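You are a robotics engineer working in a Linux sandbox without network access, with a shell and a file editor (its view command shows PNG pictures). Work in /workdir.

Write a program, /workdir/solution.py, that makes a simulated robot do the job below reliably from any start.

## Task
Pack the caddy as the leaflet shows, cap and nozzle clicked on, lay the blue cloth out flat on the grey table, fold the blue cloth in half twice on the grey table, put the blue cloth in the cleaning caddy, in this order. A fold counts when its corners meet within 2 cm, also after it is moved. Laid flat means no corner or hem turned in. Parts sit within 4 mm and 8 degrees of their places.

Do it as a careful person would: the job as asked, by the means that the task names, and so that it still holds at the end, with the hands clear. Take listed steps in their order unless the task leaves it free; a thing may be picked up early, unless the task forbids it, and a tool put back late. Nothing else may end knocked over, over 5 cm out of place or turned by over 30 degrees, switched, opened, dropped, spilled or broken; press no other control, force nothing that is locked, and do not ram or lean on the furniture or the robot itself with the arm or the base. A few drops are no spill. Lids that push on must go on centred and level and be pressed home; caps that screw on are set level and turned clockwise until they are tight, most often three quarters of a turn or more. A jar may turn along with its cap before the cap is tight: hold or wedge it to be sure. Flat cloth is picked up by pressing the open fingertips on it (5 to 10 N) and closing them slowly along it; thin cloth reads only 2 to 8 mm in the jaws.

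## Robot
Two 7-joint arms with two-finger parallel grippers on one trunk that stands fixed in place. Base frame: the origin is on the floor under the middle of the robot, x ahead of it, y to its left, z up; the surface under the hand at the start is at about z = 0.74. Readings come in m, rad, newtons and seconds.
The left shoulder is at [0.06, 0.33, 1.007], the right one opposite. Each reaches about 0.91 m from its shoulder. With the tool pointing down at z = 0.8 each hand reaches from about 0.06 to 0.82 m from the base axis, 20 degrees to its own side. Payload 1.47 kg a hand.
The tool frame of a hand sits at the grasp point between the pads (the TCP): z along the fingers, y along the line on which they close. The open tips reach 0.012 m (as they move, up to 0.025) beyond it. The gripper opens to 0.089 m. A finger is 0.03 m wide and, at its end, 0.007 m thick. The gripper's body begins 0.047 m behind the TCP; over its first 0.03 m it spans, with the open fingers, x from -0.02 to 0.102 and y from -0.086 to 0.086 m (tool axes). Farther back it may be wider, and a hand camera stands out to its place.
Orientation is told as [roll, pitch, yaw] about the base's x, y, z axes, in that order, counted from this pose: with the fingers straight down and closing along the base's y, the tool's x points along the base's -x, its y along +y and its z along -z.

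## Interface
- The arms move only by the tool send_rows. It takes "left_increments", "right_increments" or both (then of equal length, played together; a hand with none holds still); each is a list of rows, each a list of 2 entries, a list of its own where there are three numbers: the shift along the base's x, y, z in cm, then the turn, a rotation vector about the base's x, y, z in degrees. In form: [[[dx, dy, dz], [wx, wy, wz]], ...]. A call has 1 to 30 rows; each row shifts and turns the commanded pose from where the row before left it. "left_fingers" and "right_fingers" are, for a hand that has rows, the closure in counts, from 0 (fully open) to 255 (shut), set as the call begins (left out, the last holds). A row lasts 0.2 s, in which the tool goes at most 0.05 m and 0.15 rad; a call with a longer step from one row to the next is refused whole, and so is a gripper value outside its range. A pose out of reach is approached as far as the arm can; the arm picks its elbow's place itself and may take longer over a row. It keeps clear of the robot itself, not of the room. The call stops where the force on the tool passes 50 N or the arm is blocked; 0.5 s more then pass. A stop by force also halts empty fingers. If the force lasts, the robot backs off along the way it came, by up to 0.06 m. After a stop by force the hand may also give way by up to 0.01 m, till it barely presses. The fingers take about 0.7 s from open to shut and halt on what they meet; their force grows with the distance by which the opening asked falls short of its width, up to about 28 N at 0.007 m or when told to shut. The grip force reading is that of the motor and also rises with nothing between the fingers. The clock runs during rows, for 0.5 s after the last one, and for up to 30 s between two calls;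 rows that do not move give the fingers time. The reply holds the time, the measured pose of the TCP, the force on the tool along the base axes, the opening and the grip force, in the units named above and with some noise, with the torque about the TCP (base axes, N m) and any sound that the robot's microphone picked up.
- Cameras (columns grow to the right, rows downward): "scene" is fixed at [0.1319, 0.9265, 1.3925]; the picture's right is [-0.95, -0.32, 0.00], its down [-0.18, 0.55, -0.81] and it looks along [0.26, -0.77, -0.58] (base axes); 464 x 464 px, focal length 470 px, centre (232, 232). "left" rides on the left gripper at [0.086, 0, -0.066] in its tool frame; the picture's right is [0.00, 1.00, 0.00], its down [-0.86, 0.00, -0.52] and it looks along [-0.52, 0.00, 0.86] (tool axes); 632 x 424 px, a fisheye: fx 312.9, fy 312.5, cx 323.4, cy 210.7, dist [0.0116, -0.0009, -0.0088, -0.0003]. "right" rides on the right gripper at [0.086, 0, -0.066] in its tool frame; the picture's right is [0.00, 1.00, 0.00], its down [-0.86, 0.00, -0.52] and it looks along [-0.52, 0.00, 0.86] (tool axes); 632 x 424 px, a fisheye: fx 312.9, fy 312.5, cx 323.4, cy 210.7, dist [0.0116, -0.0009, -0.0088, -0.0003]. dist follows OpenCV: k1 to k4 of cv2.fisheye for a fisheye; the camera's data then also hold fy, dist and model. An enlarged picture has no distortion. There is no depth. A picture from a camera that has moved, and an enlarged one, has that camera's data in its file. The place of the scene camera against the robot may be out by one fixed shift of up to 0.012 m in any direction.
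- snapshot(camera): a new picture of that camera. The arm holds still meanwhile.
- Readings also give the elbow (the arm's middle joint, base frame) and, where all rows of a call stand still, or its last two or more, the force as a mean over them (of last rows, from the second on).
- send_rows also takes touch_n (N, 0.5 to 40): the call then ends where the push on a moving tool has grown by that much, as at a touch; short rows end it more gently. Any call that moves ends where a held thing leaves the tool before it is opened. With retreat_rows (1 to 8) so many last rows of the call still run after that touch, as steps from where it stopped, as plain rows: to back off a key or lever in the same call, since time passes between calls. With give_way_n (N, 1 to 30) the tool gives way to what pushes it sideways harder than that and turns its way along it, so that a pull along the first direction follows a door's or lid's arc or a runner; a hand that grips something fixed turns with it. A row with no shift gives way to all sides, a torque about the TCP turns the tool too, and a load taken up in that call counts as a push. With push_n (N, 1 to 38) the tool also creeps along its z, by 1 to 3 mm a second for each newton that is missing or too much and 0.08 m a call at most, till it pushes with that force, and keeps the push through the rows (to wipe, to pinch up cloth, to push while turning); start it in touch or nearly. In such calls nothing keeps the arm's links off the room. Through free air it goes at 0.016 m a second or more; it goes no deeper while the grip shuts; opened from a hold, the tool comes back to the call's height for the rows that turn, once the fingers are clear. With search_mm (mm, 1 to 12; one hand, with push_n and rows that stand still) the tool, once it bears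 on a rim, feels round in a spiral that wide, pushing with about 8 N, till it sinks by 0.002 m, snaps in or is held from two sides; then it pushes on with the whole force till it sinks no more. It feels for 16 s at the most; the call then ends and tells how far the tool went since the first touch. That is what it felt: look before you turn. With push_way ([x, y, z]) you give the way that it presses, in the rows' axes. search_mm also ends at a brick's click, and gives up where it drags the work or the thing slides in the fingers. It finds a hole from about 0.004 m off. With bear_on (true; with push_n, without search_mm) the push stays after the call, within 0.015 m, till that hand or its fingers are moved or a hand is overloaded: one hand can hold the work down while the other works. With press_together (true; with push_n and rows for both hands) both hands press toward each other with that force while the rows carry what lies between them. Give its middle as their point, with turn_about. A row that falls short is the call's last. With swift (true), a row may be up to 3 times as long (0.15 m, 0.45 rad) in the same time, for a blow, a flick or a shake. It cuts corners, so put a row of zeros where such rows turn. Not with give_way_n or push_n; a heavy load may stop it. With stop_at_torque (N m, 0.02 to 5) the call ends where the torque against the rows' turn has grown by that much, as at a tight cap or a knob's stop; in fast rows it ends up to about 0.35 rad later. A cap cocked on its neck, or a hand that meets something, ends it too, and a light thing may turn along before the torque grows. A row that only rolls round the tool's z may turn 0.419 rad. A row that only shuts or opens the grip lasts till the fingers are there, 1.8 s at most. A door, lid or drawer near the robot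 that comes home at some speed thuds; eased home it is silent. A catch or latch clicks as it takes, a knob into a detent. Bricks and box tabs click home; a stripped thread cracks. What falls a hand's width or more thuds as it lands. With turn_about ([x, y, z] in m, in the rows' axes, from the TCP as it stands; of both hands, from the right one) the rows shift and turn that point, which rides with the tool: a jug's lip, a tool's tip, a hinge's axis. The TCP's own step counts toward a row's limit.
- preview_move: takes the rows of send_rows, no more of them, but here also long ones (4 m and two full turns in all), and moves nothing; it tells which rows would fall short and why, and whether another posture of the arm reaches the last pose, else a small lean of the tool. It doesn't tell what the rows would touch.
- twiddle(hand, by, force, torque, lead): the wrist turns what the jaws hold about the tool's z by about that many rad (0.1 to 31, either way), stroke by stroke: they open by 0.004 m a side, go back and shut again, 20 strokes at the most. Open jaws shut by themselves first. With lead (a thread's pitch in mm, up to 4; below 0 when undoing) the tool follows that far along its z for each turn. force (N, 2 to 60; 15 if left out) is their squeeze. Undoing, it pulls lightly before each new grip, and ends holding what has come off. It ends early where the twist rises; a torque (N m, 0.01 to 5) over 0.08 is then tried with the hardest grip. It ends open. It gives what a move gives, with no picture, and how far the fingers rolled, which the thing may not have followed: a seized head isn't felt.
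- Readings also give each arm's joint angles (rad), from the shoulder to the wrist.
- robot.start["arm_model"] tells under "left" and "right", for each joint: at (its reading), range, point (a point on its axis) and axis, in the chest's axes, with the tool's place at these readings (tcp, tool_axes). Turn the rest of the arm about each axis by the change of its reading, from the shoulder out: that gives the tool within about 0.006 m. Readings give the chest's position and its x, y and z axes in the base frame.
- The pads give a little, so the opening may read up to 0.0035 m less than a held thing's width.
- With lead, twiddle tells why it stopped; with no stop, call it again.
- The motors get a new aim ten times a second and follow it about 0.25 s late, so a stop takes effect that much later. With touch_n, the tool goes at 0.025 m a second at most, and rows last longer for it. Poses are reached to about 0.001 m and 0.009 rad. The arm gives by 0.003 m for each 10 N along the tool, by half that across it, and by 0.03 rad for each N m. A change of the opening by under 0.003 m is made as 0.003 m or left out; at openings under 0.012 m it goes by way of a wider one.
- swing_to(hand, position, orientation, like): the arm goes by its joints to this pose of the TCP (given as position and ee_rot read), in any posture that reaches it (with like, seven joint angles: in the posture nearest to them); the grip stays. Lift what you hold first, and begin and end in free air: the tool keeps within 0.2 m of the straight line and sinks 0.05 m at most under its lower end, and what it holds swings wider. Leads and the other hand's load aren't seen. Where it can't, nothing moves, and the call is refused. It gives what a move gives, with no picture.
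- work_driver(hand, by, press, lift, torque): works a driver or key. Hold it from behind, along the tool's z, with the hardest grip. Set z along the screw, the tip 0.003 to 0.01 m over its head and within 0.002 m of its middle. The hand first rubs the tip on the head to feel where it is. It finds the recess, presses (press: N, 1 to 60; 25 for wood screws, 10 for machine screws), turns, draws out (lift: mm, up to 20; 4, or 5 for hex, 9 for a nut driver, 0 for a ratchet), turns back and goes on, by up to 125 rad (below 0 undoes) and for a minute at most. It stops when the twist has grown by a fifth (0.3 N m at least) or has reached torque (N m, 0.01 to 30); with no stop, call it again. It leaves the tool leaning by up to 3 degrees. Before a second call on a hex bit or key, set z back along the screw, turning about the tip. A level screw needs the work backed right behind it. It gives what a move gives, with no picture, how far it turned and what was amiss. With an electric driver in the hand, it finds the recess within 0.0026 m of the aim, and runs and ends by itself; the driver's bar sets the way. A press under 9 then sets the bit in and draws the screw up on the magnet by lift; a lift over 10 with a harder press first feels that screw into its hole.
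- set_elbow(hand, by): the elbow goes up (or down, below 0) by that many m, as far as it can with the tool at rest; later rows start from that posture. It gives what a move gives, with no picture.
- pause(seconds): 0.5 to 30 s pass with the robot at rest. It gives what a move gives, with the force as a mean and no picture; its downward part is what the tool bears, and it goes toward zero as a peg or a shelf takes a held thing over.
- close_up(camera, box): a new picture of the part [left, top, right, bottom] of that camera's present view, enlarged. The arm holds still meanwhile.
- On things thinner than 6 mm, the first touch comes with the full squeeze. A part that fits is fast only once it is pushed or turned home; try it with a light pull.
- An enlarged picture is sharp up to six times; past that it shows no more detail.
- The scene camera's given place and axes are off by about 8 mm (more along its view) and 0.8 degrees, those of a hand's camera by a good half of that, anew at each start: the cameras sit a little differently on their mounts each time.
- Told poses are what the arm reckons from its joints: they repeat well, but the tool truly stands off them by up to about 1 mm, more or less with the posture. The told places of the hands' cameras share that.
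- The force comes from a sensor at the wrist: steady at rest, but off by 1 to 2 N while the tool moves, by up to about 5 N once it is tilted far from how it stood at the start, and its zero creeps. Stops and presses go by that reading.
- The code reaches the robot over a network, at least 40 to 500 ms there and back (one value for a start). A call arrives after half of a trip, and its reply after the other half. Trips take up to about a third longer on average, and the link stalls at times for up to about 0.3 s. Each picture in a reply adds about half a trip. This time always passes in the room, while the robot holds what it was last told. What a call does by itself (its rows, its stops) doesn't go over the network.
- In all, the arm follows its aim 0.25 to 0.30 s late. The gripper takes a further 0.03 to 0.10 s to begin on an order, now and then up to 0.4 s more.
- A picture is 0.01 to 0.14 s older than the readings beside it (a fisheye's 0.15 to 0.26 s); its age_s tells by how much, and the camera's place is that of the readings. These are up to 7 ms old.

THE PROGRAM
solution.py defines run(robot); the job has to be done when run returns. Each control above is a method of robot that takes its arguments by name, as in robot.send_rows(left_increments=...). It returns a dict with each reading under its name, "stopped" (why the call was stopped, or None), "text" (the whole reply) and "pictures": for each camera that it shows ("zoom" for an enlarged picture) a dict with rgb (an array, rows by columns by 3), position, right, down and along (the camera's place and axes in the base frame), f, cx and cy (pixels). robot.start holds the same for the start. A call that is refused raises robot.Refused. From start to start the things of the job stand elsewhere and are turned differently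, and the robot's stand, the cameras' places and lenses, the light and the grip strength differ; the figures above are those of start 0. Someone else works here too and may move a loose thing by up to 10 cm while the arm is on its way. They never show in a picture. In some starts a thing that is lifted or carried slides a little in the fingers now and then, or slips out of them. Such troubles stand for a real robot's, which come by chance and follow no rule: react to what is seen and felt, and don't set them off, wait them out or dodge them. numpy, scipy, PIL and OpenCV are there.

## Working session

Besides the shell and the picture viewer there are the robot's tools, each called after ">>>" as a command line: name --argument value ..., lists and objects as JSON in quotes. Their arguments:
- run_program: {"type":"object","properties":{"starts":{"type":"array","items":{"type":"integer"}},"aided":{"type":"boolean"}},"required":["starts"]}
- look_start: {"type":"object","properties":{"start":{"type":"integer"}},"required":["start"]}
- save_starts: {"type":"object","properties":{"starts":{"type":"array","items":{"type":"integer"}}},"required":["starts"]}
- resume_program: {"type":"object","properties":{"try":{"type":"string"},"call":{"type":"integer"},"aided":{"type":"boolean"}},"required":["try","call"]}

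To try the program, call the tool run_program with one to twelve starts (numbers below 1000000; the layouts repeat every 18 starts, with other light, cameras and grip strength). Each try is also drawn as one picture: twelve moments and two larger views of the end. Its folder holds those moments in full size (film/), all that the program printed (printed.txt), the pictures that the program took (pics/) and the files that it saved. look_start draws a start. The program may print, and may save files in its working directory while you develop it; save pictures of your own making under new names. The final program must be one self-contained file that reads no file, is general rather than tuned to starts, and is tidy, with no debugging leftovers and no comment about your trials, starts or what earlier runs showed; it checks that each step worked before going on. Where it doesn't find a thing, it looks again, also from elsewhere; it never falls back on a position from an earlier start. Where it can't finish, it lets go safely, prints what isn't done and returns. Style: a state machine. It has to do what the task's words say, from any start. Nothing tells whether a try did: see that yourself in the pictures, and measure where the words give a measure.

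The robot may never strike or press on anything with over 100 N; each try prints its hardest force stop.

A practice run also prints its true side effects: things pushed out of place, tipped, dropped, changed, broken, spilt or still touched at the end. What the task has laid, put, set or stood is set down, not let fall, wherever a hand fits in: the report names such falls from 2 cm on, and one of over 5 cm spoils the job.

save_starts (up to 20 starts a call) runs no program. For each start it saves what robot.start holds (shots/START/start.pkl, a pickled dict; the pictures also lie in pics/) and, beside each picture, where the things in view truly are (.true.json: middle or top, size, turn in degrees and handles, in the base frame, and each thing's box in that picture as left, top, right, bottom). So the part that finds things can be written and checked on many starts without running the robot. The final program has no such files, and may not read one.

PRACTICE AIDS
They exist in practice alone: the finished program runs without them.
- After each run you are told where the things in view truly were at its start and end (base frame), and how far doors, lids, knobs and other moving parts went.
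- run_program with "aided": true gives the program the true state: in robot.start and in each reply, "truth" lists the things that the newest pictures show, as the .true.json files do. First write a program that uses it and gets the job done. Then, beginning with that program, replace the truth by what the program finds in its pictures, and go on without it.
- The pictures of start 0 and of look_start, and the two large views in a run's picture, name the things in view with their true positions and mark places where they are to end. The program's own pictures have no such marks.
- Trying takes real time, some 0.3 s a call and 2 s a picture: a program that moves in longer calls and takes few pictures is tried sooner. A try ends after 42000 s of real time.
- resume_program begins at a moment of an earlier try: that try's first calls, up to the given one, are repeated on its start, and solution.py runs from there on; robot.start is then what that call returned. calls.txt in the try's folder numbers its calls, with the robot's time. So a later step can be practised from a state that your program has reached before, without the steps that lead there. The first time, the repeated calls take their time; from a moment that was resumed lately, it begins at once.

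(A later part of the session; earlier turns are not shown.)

```bash
cd /workdir && tail -n +281 src/h_fold.py
```

```text
        hem, tries = self.hem, self.attempt("lay half of the cloth down", 15)
        self.body.still(HANDS, 2)
        self.go(hem.routes(HALVING[1:]), 0.03)
        if not self.holds_cloth(HANDS):
            return self.put_cloth_down
        self.lower_corners, whole = {}, True
        for hand, side in SIDE.items():
            expected = Corner(hem.middle + side * CLOTH_SIDE / 2 * hem.line, np.array([-hem.out, -side * hem.line]))
            outline = self.outline(hand, expected.point, 0.09)
            seen = outline.square_corner(expected, 0.05)
            self.lower_corners[hand] = (seen or expected).point
            whole &= seen is not None and outline.distance_to(seen.point) < 0.013
        if whole or tries % 3 == 0:
            return self.close_first_fold
        self.go(hem.routes([(-0.1, 0.95), (0.0, 1.1), HALVING[0]]), 0.035)
        return self.lay_half

    def put_cloth_down(self):
        """Lets a cloth that one hand has lost down on the table, to be laid out anew."""
        self.go({hand: [(at_height(self.body.at(hand), 0.815), None)] for hand in HANDS}, 0.03)
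        self.let_cloth_go(HANDS, self.hem.out)
        self.cloth_centre = self.hem.middle
        return self.find_corners

    def close_first_fold(self):
        """Brings the held corners down on the lower ones, sharing the cloth's skew out along and across. At the far end
        the lower layer is always left standing out a little, so that the second fold can get under it."""
        share = max(self.skew / 2, 0.005)
        outward = {"left": max(2 * self.skew - 3 * share, -0.004), "right": -share}
        targets = [self.lower_corners[hand] + outward[hand] * self.hem.out + (share - side * INSET) * self.hem.line
                   for hand, side in SIDE.items()]
        line = unit(at_height(targets[0] - targets[1], 0))
        self.hem = Hem(np.mean(targets, axis=0), line, np.cross(UP, line), self.hem.half)
        self.go(self.hem.routes([(-0.057, 0.825), (-0.045, 0.81)]), 0.02)
        self.let_cloth_go(HANDS, self.hem.out)
        self.cloth_centre, self.open_side = self.hem.middle - CLOTH_SIDE / 4 * self.hem.out, self.hem.out
        return self.check_first_fold

    def check_first_fold(self):
        self.quad = self.look_at_folded(0.22)
        if self.quad is None or not self.quad.measures(CLOTH_SIDE + 0.004, CLOTH_SIDE / 2, 0.022):
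            return self.unfold if self.quad else self.find_corners
        self.steps_done, self.open_side = 3, self.quad.normal(self.open_side)
        return self.second_fold

    def pinch_end(self, corner, end, beyond, level, force):
        """Pinches an end of the folded cloth with the hands side by side, and tells whether both hold it. The outer
        fingers come down that far beyond its hem, at that level, and plough it up against the inner ones."""
        gap, lean = 0.048, turn(np.radians(4) * np.cross(UP, end))
        across = np.cross(end, UP) * np.sign(np.cross(end, UP) @ self.open_side)
        tips = {hand: (at_height(place + beyond * end, level), lean @ tool_axes(azimuth_of(camera)))
                for hand, (place, camera) in side_by_side(corner.point, end, across).items()}
        poses = {hand: (by_tip(tip, R, gap, end), R) for hand, (tip, R) in tips.items()}
        self.hover({hand: (p + (0.02 if hand == "right" else 0.1) * R[:, 0], R) for hand, (p, R) in poses.items()})
        if not self.still_there("right", corner):
            return False
        sinking = {hand: [(p + z * UP, R) for z in (0.07, 0.012, 0.003)] for hand, (p, R) in poses.items()}
        self.go(sinking, 0.025, gap)
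        if not all(self.body.is_at(hand, p + 0.003 * UP, R, 0.006) for hand, (p, R) in poses.items()):
            self.shift(HANDS, [0.08 * UP])
            return False
        self.go({hand: [(p - 0.001 * UP, R)] * 3 for hand, (p, R) in poses.items()}, push_n=force)
        for share in (2 / 3, 1 / 3):
            self.shift(HANDS, [-gap / 6 * end], gap=share * gap, push_n=force)
        self.shift(HANDS, [-0.005 * end + 0.001 * UP] * 2, gap=0)
        return self.holds_cloth(HANDS) or self.let_end_go(end)

    def let_end_go(self, end):
        self.shift(HANDS, [np.zeros(3), 0.02 * end + 0.01 * UP, 0.02 * end + 0.06 * UP], 0.02, 0.03)

    def second_fold(self):
        """Takes both layers at the far end, from the table up; a thin pleat in the left hand has only the upper one."""
        tries, end = self.attempt("fold the cloth again", 7), self.quad.normal(np.cross(UP, self.open_side))
        self.flap = corner, end = self.quad.corner(self.open_side + 2 * end), end
        if not self.pinch_end(corner, end, 0.005, TABLE + 0.0003, 5):
            return self.check_first_fold
        if tries % 2 and self.body.gap("left") < DOUBLE_PLEAT:
            self.let_end_go(end)
            return self.check_first_fold
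        return self.close_second_fold

    def close_second_fold(self):
        """Turns the end over, looks whether the strip has slid meanwhile, and wipes the held hems on to the near ones.
        The flap draws in sideways as it unrolls, so it is carried a little towards the open side."""
        corner, end = self.flap
        across, target = np.cross(end, UP), self.quad.corner(self.open_side - 2 * end)
        goal = target.point + 0.045 * end + ((self.body.at("right") - corner.point) @ across + 0.004) * across
        way = at_height(goal - self.body.at("right"), 0)
        arc = ((0.02, 0.02), (0.2, 0.09), (0.5, 0.12), (0.8, 0.075))
        self.shift(HANDS, [share * way + z * UP for share, z in arc], 0.025)
        seen = self.outline("right", target.point, 0.08).square_corner(target, 0.03) or target
        way = at_height(goal + (seen.point - target.point) @ end * end, 0.781) - self.body.at("right")
        self.shift(HANDS, [way + 0.012 * end + 0.015 * UP, way], 0.02)
        self.shift(HANDS, [-0.065 * end, -0.07 * end + 0.03 * UP], 0.02, 0.03)
        poses = {hand: self.body.pose(hand) for hand in HANDS}
        self.go({hand: [(p + 0.06 * R[:, 0] + 0.07 * UP, R)] for hand, (p, R) in poses.items()})
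        self.cloth_centre = target.point + CLOTH_SIDE / 4 * (end - across)
        return self.check_second_fold

    def check_second_fold(self):
        self.quad = self.look_at_folded(0.15)
        if self.quad is None or not self.quad.measures(CLOTH_SIDE / 2 + 0.003, CLOTH_SIDE / 2 + 0.003, 0.025):
            return self.unfold if self.quad else self.find_corners
        self.steps_done, self.open_side = 4, self.quad.normal(self.open_side)
        return self.push_to_edge

    def unfold(self):
        """Takes a badly folded cloth by its top layer alone, so that it falls open as it is lifted."""
        self.attempt("unfold the cloth", 3)
        self.steps_done, end = 1, self.quad.normal(np.cross(self.open_side, UP))
        if not self.pinch_end(self.quad.corner(self.open_side + 2 * end), end, -0.012, TABLE + 0.007, 3):
            return self.check_second_fold
        hem, _ = self.planner().flat_place(-1)
        self.hem = replace(hem, middle=hem.middle + [0, TAKE_APART / 2 - Hem.half, 0], half=TAKE_APART / 2,
                           short_hands=HANDS)
        return self.hang_cloth

    def open_corner(self):
        """The corner of the twice folded cloth at which its own four corners lie."""
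        return self.quad.corner(self.open_side + np.cross(self.open_side, UP))

    def push_to_edge(self):
        """The right hand's lower pad waits below the table's edge, and the left hand's open fingers push the folded
        cloth by its far side till its open corner stands out over that pad."""
        self.attempt("bring the cloth to the table's edge", 6)
        corner, forward = self.open_corner().point, self.quad.normal(np.cross(self.open_side, UP))
        back = np.mean([self.quad.corner(side * self.open_side - forward).point for side in (1, -1)], axis=0)
        touch = at_height(back - 0.011 * forward, TABLE + tip_length(FULL_GAP) + 0.0015)
        R = tool_axes(azimuth_of(-forward))

        def short_of_edge(point, x=NEAR_EDGE - OVERHANG):
            return max((x - point[0]) / forward[0], 0) * forward

        def waiting(y, z=TABLE - 0.0195):
            return under_edge(NEAR_EDGE - 0.006, y + 0.011, z)

        beside = (corner + short_of_edge(corner))[1] - 0.04
        if not self.travel({"left": (at_height(touch - 0.016 * forward, 0.86), R), "right": waiting(beside, 0.82)},
                           gaps={"left": FULL_GAP, "right": 0.08}):
            return self.check_second_fold
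        if not self.still_there("left", self.quad.corner(self.open_side - forward)):
            return self.check_second_fold
        sinking = [under_edge(NEAR_EDGE - 0.009, beside, TABLE + z) for z in (0.015, -0.005)] + [waiting(beside)] * 2
        self.go({"left": [(touch - 0.016 * forward + z * UP, R) for z in (0.02, 0.002, 0, 0)], "right": sinking}, 0.02)
        push = short_of_edge(corner, NEAR_EDGE + 0.005)
        for _ in range(4):
            touch, corner = touch + push, corner + push
            step = 0.012 if push[0] < -0.03 else 0.005
            self.go({"right": [waiting((corner + short_of_edge(corner))[1])], "left": [(touch, R)]}, step)
            self.cloth_centre = corner + CLOTH_SIDE / 4 * (-forward - self.open_side)
            corner = self.see_overhang(corner)
            if corner is None:
                break
            push = short_of_edge(corner)
            if push[0] > -0.002:
                self.overhanging = corner
                return self.take_folded
        return self.leave_edge

    def see_overhang(self, expected):
        """The open corner as the right hand sees it from the side: how near the layers reach, and how far to the right.
        Only what is close to the cloth's bulk counts, since the table's narrow rim may look blue too."""
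        view = self.cameras.look("right", expected, 0.05)
        blue = np.uint8(view.coloured("blue"))
        blue, bulk = (cv2.morphologyEx(blue, cv2.MORPH_OPEN, np.ones((width, width))) for width in (3, 13))
        points = view.on_level(np.argwhere(blue & cv2.dilate(bulk, np.ones((41, 41))))[:, ::-1], CLOTH_LEVEL)
        points = points[np.linalg.norm(points - expected, axis=1) < 0.05]
        if len(points) < 100:
            return None
        x = points[:, 0].min()
        return np.array([x, points[points[:, 0] < x + 0.02, 1].min(), CLOTH_LEVEL])

    def leave_edge(self):
        """Takes the hands up from the table's edge and apart, to look at the folded cloth anew."""
        left, right = (self.body.at(hand) for hand in HANDS)
        self.go({"left": [(left + [0.004, 0, 0.004], None), (at_height(left, 0.87), None),
                          (at_height(left + [0, 0.1, 0], 0.95), None)],
                 "right": [(right + [-0.004, 0, 0.004], None), (at_height(right - [0.004, 0, 0], 0.87), None),
                           (at_height(right + [0.1, -0.08, 0], 0.95), tool_axes(-np.pi / 2))]}, 0.025)
        return self.check_second_fold

    def take_folded(self):
        """Raises the pad under the open corner, slides it in while the left hand holds against, and takes the four
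        layers by their faces; then lifts a little and looks whether one of them has stayed behind."""
        tries, corner = self.attempt("pick up the folded cloth", 4), self.overhanging
        y, inside = corner[1] + 0.011, (NEAR_EDGE + 0.007, corner[1] + 0.011, TABLE + 0.005, 38)
        rising = [(NEAR_EDGE - 0.006, y, TABLE + z, lean) for z, lean in ((-0.019, 30), (-0.004, 33), (0.004, 38))]
        self.go({"right": [under_edge(*station) for station in rising + [inside]]}, 0.005)
        if not self.body.is_at("right", *under_edge(*inside), 0.004):
            return self.leave_edge
        for gap in (0.055, 0.035, 0.018, 0.0):
            self.go({"right": [under_edge(*inside, max(gap, 0.006))]}, gap=gap)
        self.shift(["left"], [[0.012, 0, 0], [0.012, 0, 0.1]], 0.025)
        p, R = self.body.pose("right")
        self.go({"right": [(p + [0.004, 0, 0.02], R), (p + [0.035, 0.012, 0.07], R)]}, 0.015)
        patch = corner + box_points((0.008, 0.022), (0.006, 0.018), (0, 0), 0.003)
        view = self.cameras.look("right", corner, 0.06)
        left_behind = tries <= 2 and np.nanmean(view.sample(view.coloured("blue"), patch)) > 0.5
        if self.holds_cloth(["right"]) and not left_behind:
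            return self.hoist_folded
        self.go({"right": [(p + [0.012, 0, 0.02], R), (p + [0.008, 0, 0.003], R)]}, 0.015)
        self.shift(["right"], [np.zeros(3), [-0.03, 0, 0.012], [-0.04, 0, 0.08]], 0.015, 0.04)
        return self.leave_edge

    def hoist_folded(self):
        """Lifts the cloth till it hangs by that corner."""
        p, R = self.body.pose("right")
        self.travel({"left": overhead(*LOOKOUTS[0])})
        hanging = p + [0.085, 0, 0.23]
        self.go({"right": [(p + [0.035, 0, 0.06], R), (hanging, tool_axes(-np.pi / 2)),
                           (at_height(hanging, STOWING[0][1]), None)]}, 0.03)
        return self.stow_folded

    def stow_folded(self):
        """Carries the cloth to the caddy, looks whether that is still in its place, and draws it into the tray."""
        self.attempt("find the caddy's tray", 6)
        (route, way), before = self.planner().stowing(), self.room.slabs[CADDY].place(CADDY.outline)
        self.body.follow({"right": self.body.rows_along("right", self.body.way_round("right", *route[0]), 0.035)})
        self.body.still(["right"], 2)
        if not self.holds_cloth(["right"]):
            return self.find_corners
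        view = self.cameras.look("right")
        self.confirm_slab(CADDY, view, view.coloured("blue")) or self.see_slab(CADDY, view)
        if np.abs(self.room.slabs[CADDY].place(CADDY.outline) - before).max() > 0.012:
            return self.stow_folded
        self.go({"right": route}, 0.025)
        if not self.body.is_at("right", *route[-1], 0.015):
            raise GiveUp("the hand doesn't get down into the caddy's tray")
        self.shift(["right"], [0.012 * way + 0.004 * UP, 0.03 * way + 0.03 * UP, 0.03 * way + 0.08 * UP], 0.015, 0.035)
        return self.check_stowed

    def check_stowed(self):
        """Looks whether the cloth lies within the tray and still has its folded size."""
        caddy = self.room.slabs[CADDY]
        tray = caddy.place(CADDY.pockets[0].mean(0))
        self.travel({"right": overhead(*tray[:2], 1.1, 20)}, gaps={"right": FULL_GAP})
        outline = Outline(self.cameras.look("right", tray + 0.17 * SPOKES, 0.0), HOLE_FLOOR + 0.008)
        own = caddy.own(outline.points[::10])
        beyond = np.abs(own - CADDY.pockets[0].mean(0)) - np.ptp(CADDY.pockets[0], axis=0) / 2
        if outline.area < 0.7 * (CLOTH_SIDE / 2) ** 2 or beyond[:, :2].max() > 0.015:
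            raise GiveUp("the cloth doesn't lie within the caddy's tray")
        self.steps_done = 5
        return self.finish

    def finish(self):
        for hand in HANDS:
            self.park(hand)

    def let_everything_go(self):
        """Lowers what the hands hold till it rests on something, opens them and takes them clear."""
        for hand in (hand for hand in HANDS if 0.0008 < self.body.gap(hand) < 0.055 and self.body.grips(hand)):
            self.body.move(hand, at_height(self.body.at(hand), LOW), step=0.01, touch_n=3)
            self.let_go(hand, FULL_GAP)
        self.finish()
```

```bash
cd /workdir && cat src/f_cloth.py
```

```text
# ---------------------------------------------------------------- the cloth

CLOTH_SIDE, CLOTH_LEVEL, INSET = 0.35, TABLE + 0.002, 0.018


@dataclass
class Pinch:
    """A place on a hem: the hem's direction from there to the other hand's place, its outward normal, and how much it
    looks like a hem that lies flat. The hand's camera points to the other hand at a corner, elsewhere away from it."""
    point: np.ndarray
    along: np.ndarray
    out: np.ndarray
    score: float
    at_corner: bool

    def pose(self, gap=0.04, outside=0.005):
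        """Fingers astride the hem, the outer one on the table, and a little way in from a corner."""
        p = self.point + INSET * self.at_corner * self.along - (gap / 2 - outside) * self.out
        return at_height(p, LOW), tool_axes(azimuth_of(self.along if self.at_corner else -self.along))


@dataclass
class Corner:
    """A corner of the cloth's outline: the two edges that leave it, clockwise and counter-clockwise round the cloth,
    and how much it looks like a corner of the hem that lies flat."""
    point: np.ndarray
    edges: np.ndarray
    score: float = 1.0

    @property
    def outward(self):
        return -unit(self.edges.sum(0))

    def pinch(self, direction):
        """The place beside the corner on that one of its edges which runs most nearly that way."""
        along = self.edges[(self.edges @ direction).argmax()]
        out = np.cross(along, UP) * np.sign(np.cross(along, UP) @ self.outward)
        return Pinch(self.point, along, out, self.score, True)


def fit_line(points):
    """A point on the best line through the points, and its direction from the first to the last."""
    middle = points.mean(0)
    along = np.linalg.svd(points - middle, full_matrices=False)[2][0]
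    return middle, along if along @ (points[-1] - points[0]) > 0 else -along


def meeting_point(first, second):
    (a, along_a), (b, along_b) = first, second
    return a + along_a * np.cross(b - a, along_b)[2] / (np.cross(along_a, along_b)[2] or 1e-9)


class Outline:
    """The cloth's outline in a picture, laid on the table: counter-clockwise, a point to the millimetre."""

    def __init__(self, view, level=CLOTH_LEVEL):
        self.view = view
        blue = cv2.morphologyEx(np.uint8(view.coloured("blue") & ~view.fingers), cv2.MORPH_OPEN, np.ones((3, 3)))
        contours = cv2.findContours(blue, cv2.RETR_EXTERNAL, cv2.CHAIN_APPROX_NONE)[0]
        pixels = max(contours, key=cv2.contourArea, default=np.zeros((1, 1, 2), int))[:, 0]
        unseen = cv2.dilate(np.uint8(np.pad(view.fingers, 1, constant_values=True)), np.ones((9, 9)))[1:-1, 1:-1]
        points = np.c_[view.on_level(gaussian_filter1d(np.float64(pixels), 1.5, axis=0, mode="wrap"), level),
                       unseen[pixels[:, 1], pixels[:, 0]]]
        area = cv2.contourArea(np.float32(points[:, :2]), oriented=True)
        points = np.r_[points, points[:1]][::1 if area > 0 else -1]
        walked = np.r_[0, np.cumsum(np.minimum(np.linalg.norm(np.diff(points[:, :2], axis=0), axis=1), 0.01))]
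        millimetres = np.arange(0, walked[-1] + 1e-9, 0.001)
        points = np.column_stack([np.interp(millimetres, walked, column) for column in points.T])
        self.points, self.seen, self.area = points[:, :3], points[:, 3] < 0.5, abs(area)

    def stretch(self, start, first, last):
        """The points from so many millimetres along the outline to so many, either way."""
        steps = (start + np.arange(first, last, np.sign(last - first))) % len(self.points)
        return self.points[steps][self.seen[steps]]

    def unevenness(self, points):
        """How much the cloth's shade varies over those points; creases and ridges make it vary."""
        shade = self.view.sample(self.view.rgb[..., 2], points)
        shade = shade[shade > 0]
        return shade.std() / shade.mean() if len(shade) else 1.0

    def hem_at(self, index, spin):
        """The place at that point for a hand that comes along the outline counter-clockwise (1) or clockwise (-1)."""
        points = self.stretch(index, -25 * spin, 40 * spin)
        if len(points) < 45:
            return None
        middle, ahead = fit_line(points)
        out = spin * np.cross(ahead, UP)
        point = middle + (self.points[index % len(self.points)] - middle) @ ahead * ahead
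        offsets = np.array(list(product(np.linspace(-0.02, 0.02, 6), np.linspace(-0.04, -0.004, 6))))
        score = 1 - np.abs((points - middle) @ out).max() / 0.005 - 4 * self.unevenness(point + offsets @ [ahead, out])
        return Pinch(point, -ahead, out, score, False)

    def corner_at(self, index, near=4, far=22):
        sides = [self.stretch(index, way * near, way * far) for way in (-1, 1)]
        if min(len(side) for side in sides) < 0.4 * (far - near):
            return None
        lines = [fit_line(side) for side in sides]
        point, edges = meeting_point(*lines), np.array([along for _, along in lines])
        runs = []
        for way, along in zip((-1, 1), edges):
            away = self.stretch(index, way * near, way * 120) - point
            astray = np.abs(np.cross(away, along)[:, 2]) > 0.0012 + 0.08 * (away @ along)
            runs.append(away[np.r_[astray, True].argmax() - 1] @ along * ~astray[0])
        blunt = np.linalg.norm(self.points[index] - point) - 2 * self.view.grain(point)
        shares = np.array(list(product(np.linspace(0.004, 0.03, 6), repeat=2)))
        uneven = self.unevenness(point + shares[shares.sum(1) < 0.045] @ edges)
        score = (1 - abs(angle(*edges) - np.pi / 2) / 0.6 - max(blunt, 0) / 0.004 - 4 * uneven
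                 - np.clip(1 - np.array(runs) / 0.045, 0, 1).sum())
        return Corner(point, edges, score)

    @cached_property
    def corners(self):
        """The places where the outline turns by about a right angle, the best first."""
        before, after = (unit(way * (np.roll(self.points, -9 * way, 0) - self.points)) for way in (-1, 1))
        turning = np.arctan2(np.cross(before, after)[:, 2], (before * after).sum(1)) * self.seen
        peaks = np.flatnonzero((turning > 0.75) & (turning == maximum_filter1d(turning, 21, mode="wrap")))
        found = [self.corner_at(index) for index in peaks]
        return sorted((corner for corner in found if corner and corner.score > -2), key=lambda corner: -corner.score)

    def index_of(self, point):
        return int(np.linalg.norm(self.points - point, axis=1).argmin())

    def hollow(self, start, length):
        """How deep the deepest bay is in a stretch of the outline; a free hem has none."""
        points = np.float32(self.stretch(start, 0, length)[::5, :2])
        hull = cv2.convexHull(points)
        return max((cv2.pointPolygonTest(hull, (float(x), float(y)), True) for x, y in points), default=1.0)

    def corner_near(self, point, outward, within):
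        """The best corner near that point which faces about that way."""
        near = [corner for corner in self.corners
                if np.linalg.norm((corner.point - point)[:2]) < within and angle(corner.outward, outward) < 0.7]
        return max(near, key=lambda corner: corner.score - 25 * np.linalg.norm((corner.point - point)[:2]),
                   default=None)

    def pinch_near(self, expected, within):
        """The same kind of place to pinch as the expected one, near it and turned about the same way."""
        if expected.at_corner:
            corner = (self.corner_near(expected.point, expected.out - expected.along, within)
                      or self.square_corner(Corner(expected.point, np.array([expected.along, -expected.out])), 0.015))
            return corner and corner.pinch(expected.along)
        seen = self.hem_at(self.index_of(expected.point), int(np.sign(np.cross(expected.along, expected.out)[2])))
        fits = seen and np.linalg.norm(seen.point - expected.point) < within and angle(seen.out, expected.out) < 0.5
        return seen if fits else None

    def square_corner(self, expected, within):
        """Where two straight sides would meet near the expected corner, whether or not its tip is curled."""
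        near = np.linalg.norm(self.points - expected.point, axis=1) < within + 0.03
        tip = int(np.where(near, self.points @ expected.outward, -9).argmax())
        corner = self.corner_at(tip, 20, 60) if near.any() else None
        fits = corner and np.linalg.norm(corner.point - expected.point) < within and abs(np.dot(*corner.edges)) < 0.3
        return corner if fits else None

    def distance_to(self, point):
        return np.linalg.norm(self.points - point, axis=1).min()

    @cached_property
    def quad(self):
        """The outline taken as four straight sides, if it is all in view."""
        if self.area < 0.01 or self.seen.mean() < 0.9:
            return None
        box = cv2.boxPoints(cv2.minAreaRect(np.float32(self.points[:, :2])))
        ends = np.sort([(self.points[:, :2] @ way).argmax() for way in box - box.mean(0)])
        lengths = (np.roll(ends, -1) - ends) % len(self.points)
        sides = [self.stretch(end, 3, max(length - 3, 4)) for end, length in zip(ends, lengths)]
        if min(len(side) for side in sides) < 60:
            return None
        lines = [fit_line(side[len(side) // 8:-len(side) // 8]) for side in sides]
        points = np.array([meeting_point(lines[i - 1], lines[i]) for i in range(4)])
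        dents = [np.cross(along, side - middle)[:, 2].max() for side, (middle, along) in zip(sides, lines)]
        return Quad(points, self.points[ends], np.array(dents))


@dataclass
class Quad:
    """Four sides, counter-clockwise: where they meet, the outline's tips there, and how far each is dented."""
    points: np.ndarray
    tips: np.ndarray
    dents: np.ndarray

    @property
    def centre(self):
        return self.points.mean(0)

    @property
    def lengths(self):
        return np.linalg.norm(np.roll(self.points, -1, 0) - self.points, axis=1)

    def corner(self, direction):
        """The corner that lies most nearly that way from the middle."""
        i = int((unit(self.points - self.centre) @ direction).argmax())
        return Corner(self.points[i], unit(self.points[[i - 1, (i + 1) % 4]] - self.points[i]))

    def normal(self, direction):
        """The outward normal of the side that faces most nearly that way."""
        normals = unit(np.cross(np.roll(self.points, -1, 0) - self.points, UP))
        return normals[(normals @ direction).argmax()]

    def pinches(self, out):
        """The hands' places at the two ends of the side with that normal."""
        line = np.cross(out, UP)
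        return {hand: self.corner(out + side * line).pinch(-side * line) for hand, side in SIDE.items()}

    def skew(self, out):
        """How far the side with that normal is shifted against the opposite one, towards the left hand's end."""
        left, right = (pinch.point for pinch in self.pinches(out).values())
        far_right, far_left = (pinch.point for pinch in self.pinches(-out).values())
        return (left + right - far_left - far_right) @ unit(far_left - far_right) / 2

    def measures(self, long, short, within):
        """Whether the sides are straight and of those lengths."""
        expected = np.array([long, short] * 2)
        off = min(np.abs(self.lengths - sides).max() for sides in (expected, expected[::-1]))
        return off < within and self.dents.max() < 0.6 * within

    def is_flat(self, within):
        """A hem that is turned in shortens two sides; a corner that is turned in leaves a dent."""
        full_sized = self.lengths.min() > CLOTH_SIDE - within and self.lengths.max() < CLOTH_SIDE + 0.02
        return full_sized and self.dents.max() < within


# ---------------------------------------------------------------- how to handle the cloth

HANG, LOW = 1.12, TABLE + 0.0275
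LAYING = [(-0.2335, HANG), (-0.2335, 1.1), (-0.18, 1.076), (-0.135, 1.058), (-0.1, 1.038), (0.0915, 0.82),
          (0.1315, 0.804)]
BRUSHING = [(0.1, HANG + 0.005), (0.1, 1.096), (0.07, 1.078), (0.0, 1.066), (-0.1, 1.05), (-0.16, 1.04), (-0.2, 1.09)]
HALVING = [(0.065, HANG + 0.005), (0.062, 1.096), (0.035, 1.078), (-0.04, 1.066), (-0.075, 1.052), (-0.11, 1.03),
           (-0.2, 0.915), (-0.16, 0.885), (-0.12, 0.845)]
TRAILING = [(-0.1, 1.15), (-0.1, 1.1), (-0.05, 1.03), (0.12, 0.84), (0.16, 0.804)]
TAKE_FROM_SIDE, TAKE_APART, DOUBLE_PLEAT, OVERHANG = 0.014, 0.127, 0.0062, 0.019
STOWING = [(-0.141, 1.15), (-0.141, 1.04), (-0.141, 0.99), (-0.111, 0.965), (-0.061, 0.93), (0.055, 0.818),
           (0.083, 0.794)]


@dataclass
class Hem:
    """A hem stretched between the hands: a point that its middle passes over, the direction to the left hand,
    its outward normal, half the distance between the hands, and the hands that hold it short of a corner."""
    middle: np.ndarray
    line: np.ndarray
    out: np.ndarray
    half: float = 0.157
    short_hands: tuple = ()

    def poses(self, along, z):
        """Both hands' poses at that distance outward and that height; they lean forward where the reach is long."""
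        poses = {}
        for hand, side in SIDE.items():
            p = at_height(self.middle + side * self.half * self.line + along * self.out, z)
            reaching = np.clip(2.5 * (np.hypot(p[0], p[1] - 0.33 * side) - 0.6) + z - HANG, 0, 0.4)
            camera = side * self.line * (1 if hand in self.short_hands else -1)
            poses[hand] = p, turn([0, -reaching, 0]) @ tool_axes(azimuth_of(camera))
        return poses

    def routes(self, stations):
        return {hand: [self.poses(*station)[hand] for station in stations] for hand in HANDS}

    def border(self, first, last):
        """Points over the ground that the cloth covers between two stations."""
        points = box_points((first, last), (-self.half - 0.018, self.half + 0.018), (0, 0), 0.02)
        return self.middle + points @ [self.out, self.line, UP]


def hands_apart(poses):
    """The least distance between the two hands while they pinch."""
    left, right = (p + hand_shape(0.0, 0.05)[1] @ R.T for p, R in poses.values())
    return np.linalg.norm(left[:, None] - right, axis=-1).min()


def holding_poses(pinches):
    """The hands' poses once both have pinched; and the hand, if the places are so close that one is needed,
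    that goes first and draws its corner back to make room."""
    poses, first = {hand: pinches[hand].pose() for hand in HANDS}, "right" if pinches["right"].at_corner else "left"
    if hands_apart(poses) > 0.04:
        return poses, None
    p, R = poses[first]
    return poses | {first: (p - 0.04 * pinches[first].along + 0.03 * UP, R)}, first


def wheeling(starts, ends):
    """Routes that take both hands from one pair of poses to another, wheeling round the point between them."""
    middles = [(poses["left"][0] + poses["right"][0]) / 2 for poses in (starts, ends)]
    spans = [(poses["left"][0] - poses["right"][0]) / 2 for poses in (starts, ends)]
    swing = (azimuth_of(spans[1]) - azimuth_of(spans[0]) + np.pi) % (2 * np.pi) - np.pi
    routes = {hand: [] for hand in HANDS}
    for share, (hand, side) in product(np.linspace(0, 1, 7)[1:], SIDE.items()):
        half = np.interp(share, (0, 1), np.linalg.norm(spans, axis=1)) * heading(azimuth_of(spans[0]) + share * swing)
        R = turn(share * rotvec(ends[hand][1] @ starts[hand][1].T)) @ starts[hand][1]
        routes[hand].append((middles[0] + share * (middles[1] - middles[0]) + side * half, R))
    return routes


def hoisting(poses, hem):
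    """Routes from the table up to where the cloth hangs before it is laid out."""
    lifted = {hand: (p + 0.05 * UP, R) for hand, (p, R) in poses.items()}
    return {hand: [lifted[hand]] + route for hand, route in wheeling(lifted, hem.poses(*LAYING[0])).items()}


def peeling(poses, centre, strip):
    """Routes that peel the flat cloth off the table by a hem, and bring it to where it hangs before the first fold."""
    span = poses["left"][0] - poses["right"][0]
    line, half = unit(at_height(span, 0)), np.linalg.norm(span) / 2
    lifted = Hem(centre, line, np.cross(UP, line), half)
    to_middle_line = -centre[1] * lifted.out[1]
    rising = lifted.routes([(0.07, 1.0), (max(to_middle_line, 0.04), HANG + 0.01)])
    hanging = replace(strip, half=half).poses(*HALVING[0])
    turning = wheeling({hand: route[-1] for hand, route in rising.items()}, hanging)
    return {hand: [(p + 0.03 * UP, R)] + rising[hand] + turning[hand] for hand, (p, R) in poses.items()}


def by_tip(tip, R, gap, side):
    """The tool's place when the end of the pad on that side is at the tip."""
    return tip - tip_length(gap) * R[:, 2] - gap / 2 * R[:, 1] * np.sign(R[:, 1] @ side)


def side_by_side(corner, end, open_side):
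    """For each hand, its place on the end of a strip and its camera's direction, away from the other hand."""
    first = "left" if open_side[1] > 0 else "right"
    return {first: (corner - TAKE_FROM_SIDE * open_side, open_side),
            other(first): (corner - (TAKE_FROM_SIDE + TAKE_APART) * open_side, -open_side)}


def under_edge(x, y, z, lean=30, gap=0.08):
    """The right hand's pose, leaning over the table's edge by so many degrees, with its lower pad's end there."""
    R = turn([0, -np.radians(lean), 0]) @ tool_axes(-np.pi / 2)
    return by_tip(np.array([x, y, z]), R, gap, -heading(0)), R


class ClothPlanner:
    """Chooses where on the table the cloth is handled, and from which side."""

    def __init__(self, body, room):
        self.arms, self.room = body.arms, room
        heights = room.heights(with_cloth=False)
        self.obstacles = Obstacles(heights)
        bare = np.uint8((heights < TABLE + 0.004) & (GRID[..., 0] < FAR_EDGE - 0.05))
        inside, outside = (cv2.distanceTransform(mask, cv2.DIST_L2, 5) for mask in (bare, 1 - bare))
        self.free = CELL * (inside - outside)

    def has_room(self, p, R, gap):
        """For each pose, whether the hand keeps clear of what stands on the table."""
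        fingers, rest = hand_shape(0.0, gap)
        return ((self.obstacles.clearance(p + 0.004 * UP, R, fingers, 0.0025) > 0)
                & (self.obstacles.clearance(p, R, rest, 0.008) > 0))

    def free_run(self, p, R, shifts):
        """How many of those shifts, from the first on, a hand that is open to pinch can make."""
        return int(np.r_[self.has_room(p + shifts, np.array([R] * len(shifts)), 0.04), False].argmin())

    def ease(self, options, gap=0.05, apart=0.0):
        """For each option, a route for each hand in it: the joints' slack, less where a hand comes too near something
        or the arms too near each other; below zero it can't be done."""
        eases, spines = [], []
        for hand in options[0]:
            p, R = (np.array(column) for column in zip(*(pose for option in options for pose in option[hand])))
            q = self.arms[hand].postures(p, R)
            slack = np.minimum(self.arms[hand].slack(q), 0.3)
            ease = np.where(self.has_room(p, R, gap), slack, -0.5).reshape(len(options), -1)
            wraps = (np.abs(np.diff(q[:, 6].reshape(ease.shape), axis=1)) > np.pi).any(1)
            eases.append(np.where(wraps, -0.5, ease.min(1)))
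            spines.append(self.arms[hand].spine(q))
        if len(spines) == 2:
            distances = np.linalg.norm(spines[0][:, :, None] - spines[1][:, None], axis=-1)
            eases.append(8 * (distances.reshape(len(options), -1).min(1) - apart))
        return np.min(eases, axis=0)

    def room_for(self, points):
        return float(look_up(self.free, points).min())

    def flat_place(self, way):
        """Where to lay the cloth, away from the robot (1) or towards it (-1), and how much room it has there."""
        hems = [Hem(np.array([x, y, TABLE]), heading(yaw + np.pi / 2), way * heading(yaw)) for x, y, yaw in
                product(np.arange(0.43, 0.545, 0.01), np.arange(-0.13, 0.17, 0.005), np.radians(range(-24, 25, 6)))]
        rooms = np.array([self.room_for(hem.border(-0.19, 0.18)) for hem in hems])
        merits = np.minimum(rooms, 0.035) - [0.08 * abs(hem.middle[0] - 0.46) + 0.03 * abs(hem.middle[1])
                                             + 0.015 * abs(hem.line[0]) for hem in hems]
        best = np.argsort(-merits)[:60]
        eases = self.ease([hems[i].routes(LAYING[::2] + [(0.185, 0.804)]) for i in best])
        i = best[np.argmax(merits[best] + 0.04 * eases - (eases < 0.03))]
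        return hems[i], rooms[i]

    def strip_place(self):
        """Where the open side of the once folded cloth is to lie, so that the hands can then work side by side on it
        and push it to where the right hand can reach under the table's edge."""
        hems = []
        turns = np.radians(range(66, 85, 3))
        for x, y, turned in product(np.arange(0.41, 0.48, 0.015), np.arange(-0.09, 0.15, 0.015), turns):
            out = -heading(turned)
            hems.append(Hem(np.array([x, y, TABLE]) + CLOTH_SIDE / 4 * out, heading(turned + np.pi / 2), out))
        exits = np.array([hem.middle + (NEAR_EDGE - hem.middle[0]) / hem.line[0] * hem.line for hem in hems])
        rooms = np.array([self.room_for(np.r_[hem.border(-0.2, 0.05), np.linspace(point, point - 0.19 * hem.out, 10)])
                          for hem, point in zip(hems, exits)])
        merits = 8 * np.minimum(rooms, 0.03) - 5 * np.maximum(-0.04 - exits[:, 1], 0)
        best = np.argsort(-merits, kind="stable")[:max((merits > 0.12).sum(), 30)]
        hems = [hems[i] for i in best]
        halving = self.ease([hem.routes(HALVING[:1] + HALVING[4::2] + [(0.01, 0.81)]) for hem in hems], apart=0.15)
        quartering = self.ease([{hand: [(at_height(place + along * hem.line, z), tool_axes(azimuth_of(camera)))
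                                        for along, z in ((-0.18, LOW), (0, 0.89), (0.19, LOW + 0.01))]
                                 for hand, (place, camera) in side_by_side(hem.middle, hem.line, hem.out).items()}
                                for hem in hems])
        return hems[np.argmax(np.minimum(halving, quartering) + merits[best])]

    def side_to_lift(self, quad, strip):
        """The normal of the hem for the first fold. A cloth is never quite square: the hem should be one whose skew
        leaves the lower layer standing out at the strip's far end, where the second fold takes both layers."""
        near, right, left = (quad.normal(heading(azimuth)) for azimuth in (np.pi, -np.pi / 2, np.pi / 2))
        if quad.skew(near) > -0.002:
            return near
        options = []
        for out in (right, left):
            poses = {hand: pinch.pose() for hand, pinch in quad.pinches(out).items()}
            options.append({hand: [poses[hand]] + route for hand, route in peeling(poses, quad.centre, strip).items()})
        return (near, right, left)[np.argmax([0.02, *np.minimum(self.ease(options, 0.04, 0.11), 0.09)])]

    def stowing(self):
        """The right hand's poses that draw the cloth, hanging by its open corner, along a diagonal of the caddy's tray,
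        and the way that it goes. The cloth lands the same way up as it lay, or its layers would slide apart."""
        caddy, options = self.room.slabs[CADDY], []
        tray = caddy.place(CADDY.pockets[0].mean(0))
        for tilt, across in product(np.radians([33, 22, 10]), (1, -1)):
            way = unit(caddy.place([across, -1, 0]) - caddy.centre)
            start, aside = tray - (0.044 - 0.066 * tilt) * np.cross(UP, way), 0.027 * unit(tray - caddy.centre)
            R = tool_axes(azimuth_of(way) + np.pi / 2, tilt)
            route = [(at_height(start + along * way + aside * (along < 0), z), R) for along, z in STOWING]
            options.append((route, way))
        eases = self.ease([{"right": route} for route, _ in options], 0.03)
        return options[int(np.argmax(np.minimum(eases, 0.15)))]
```

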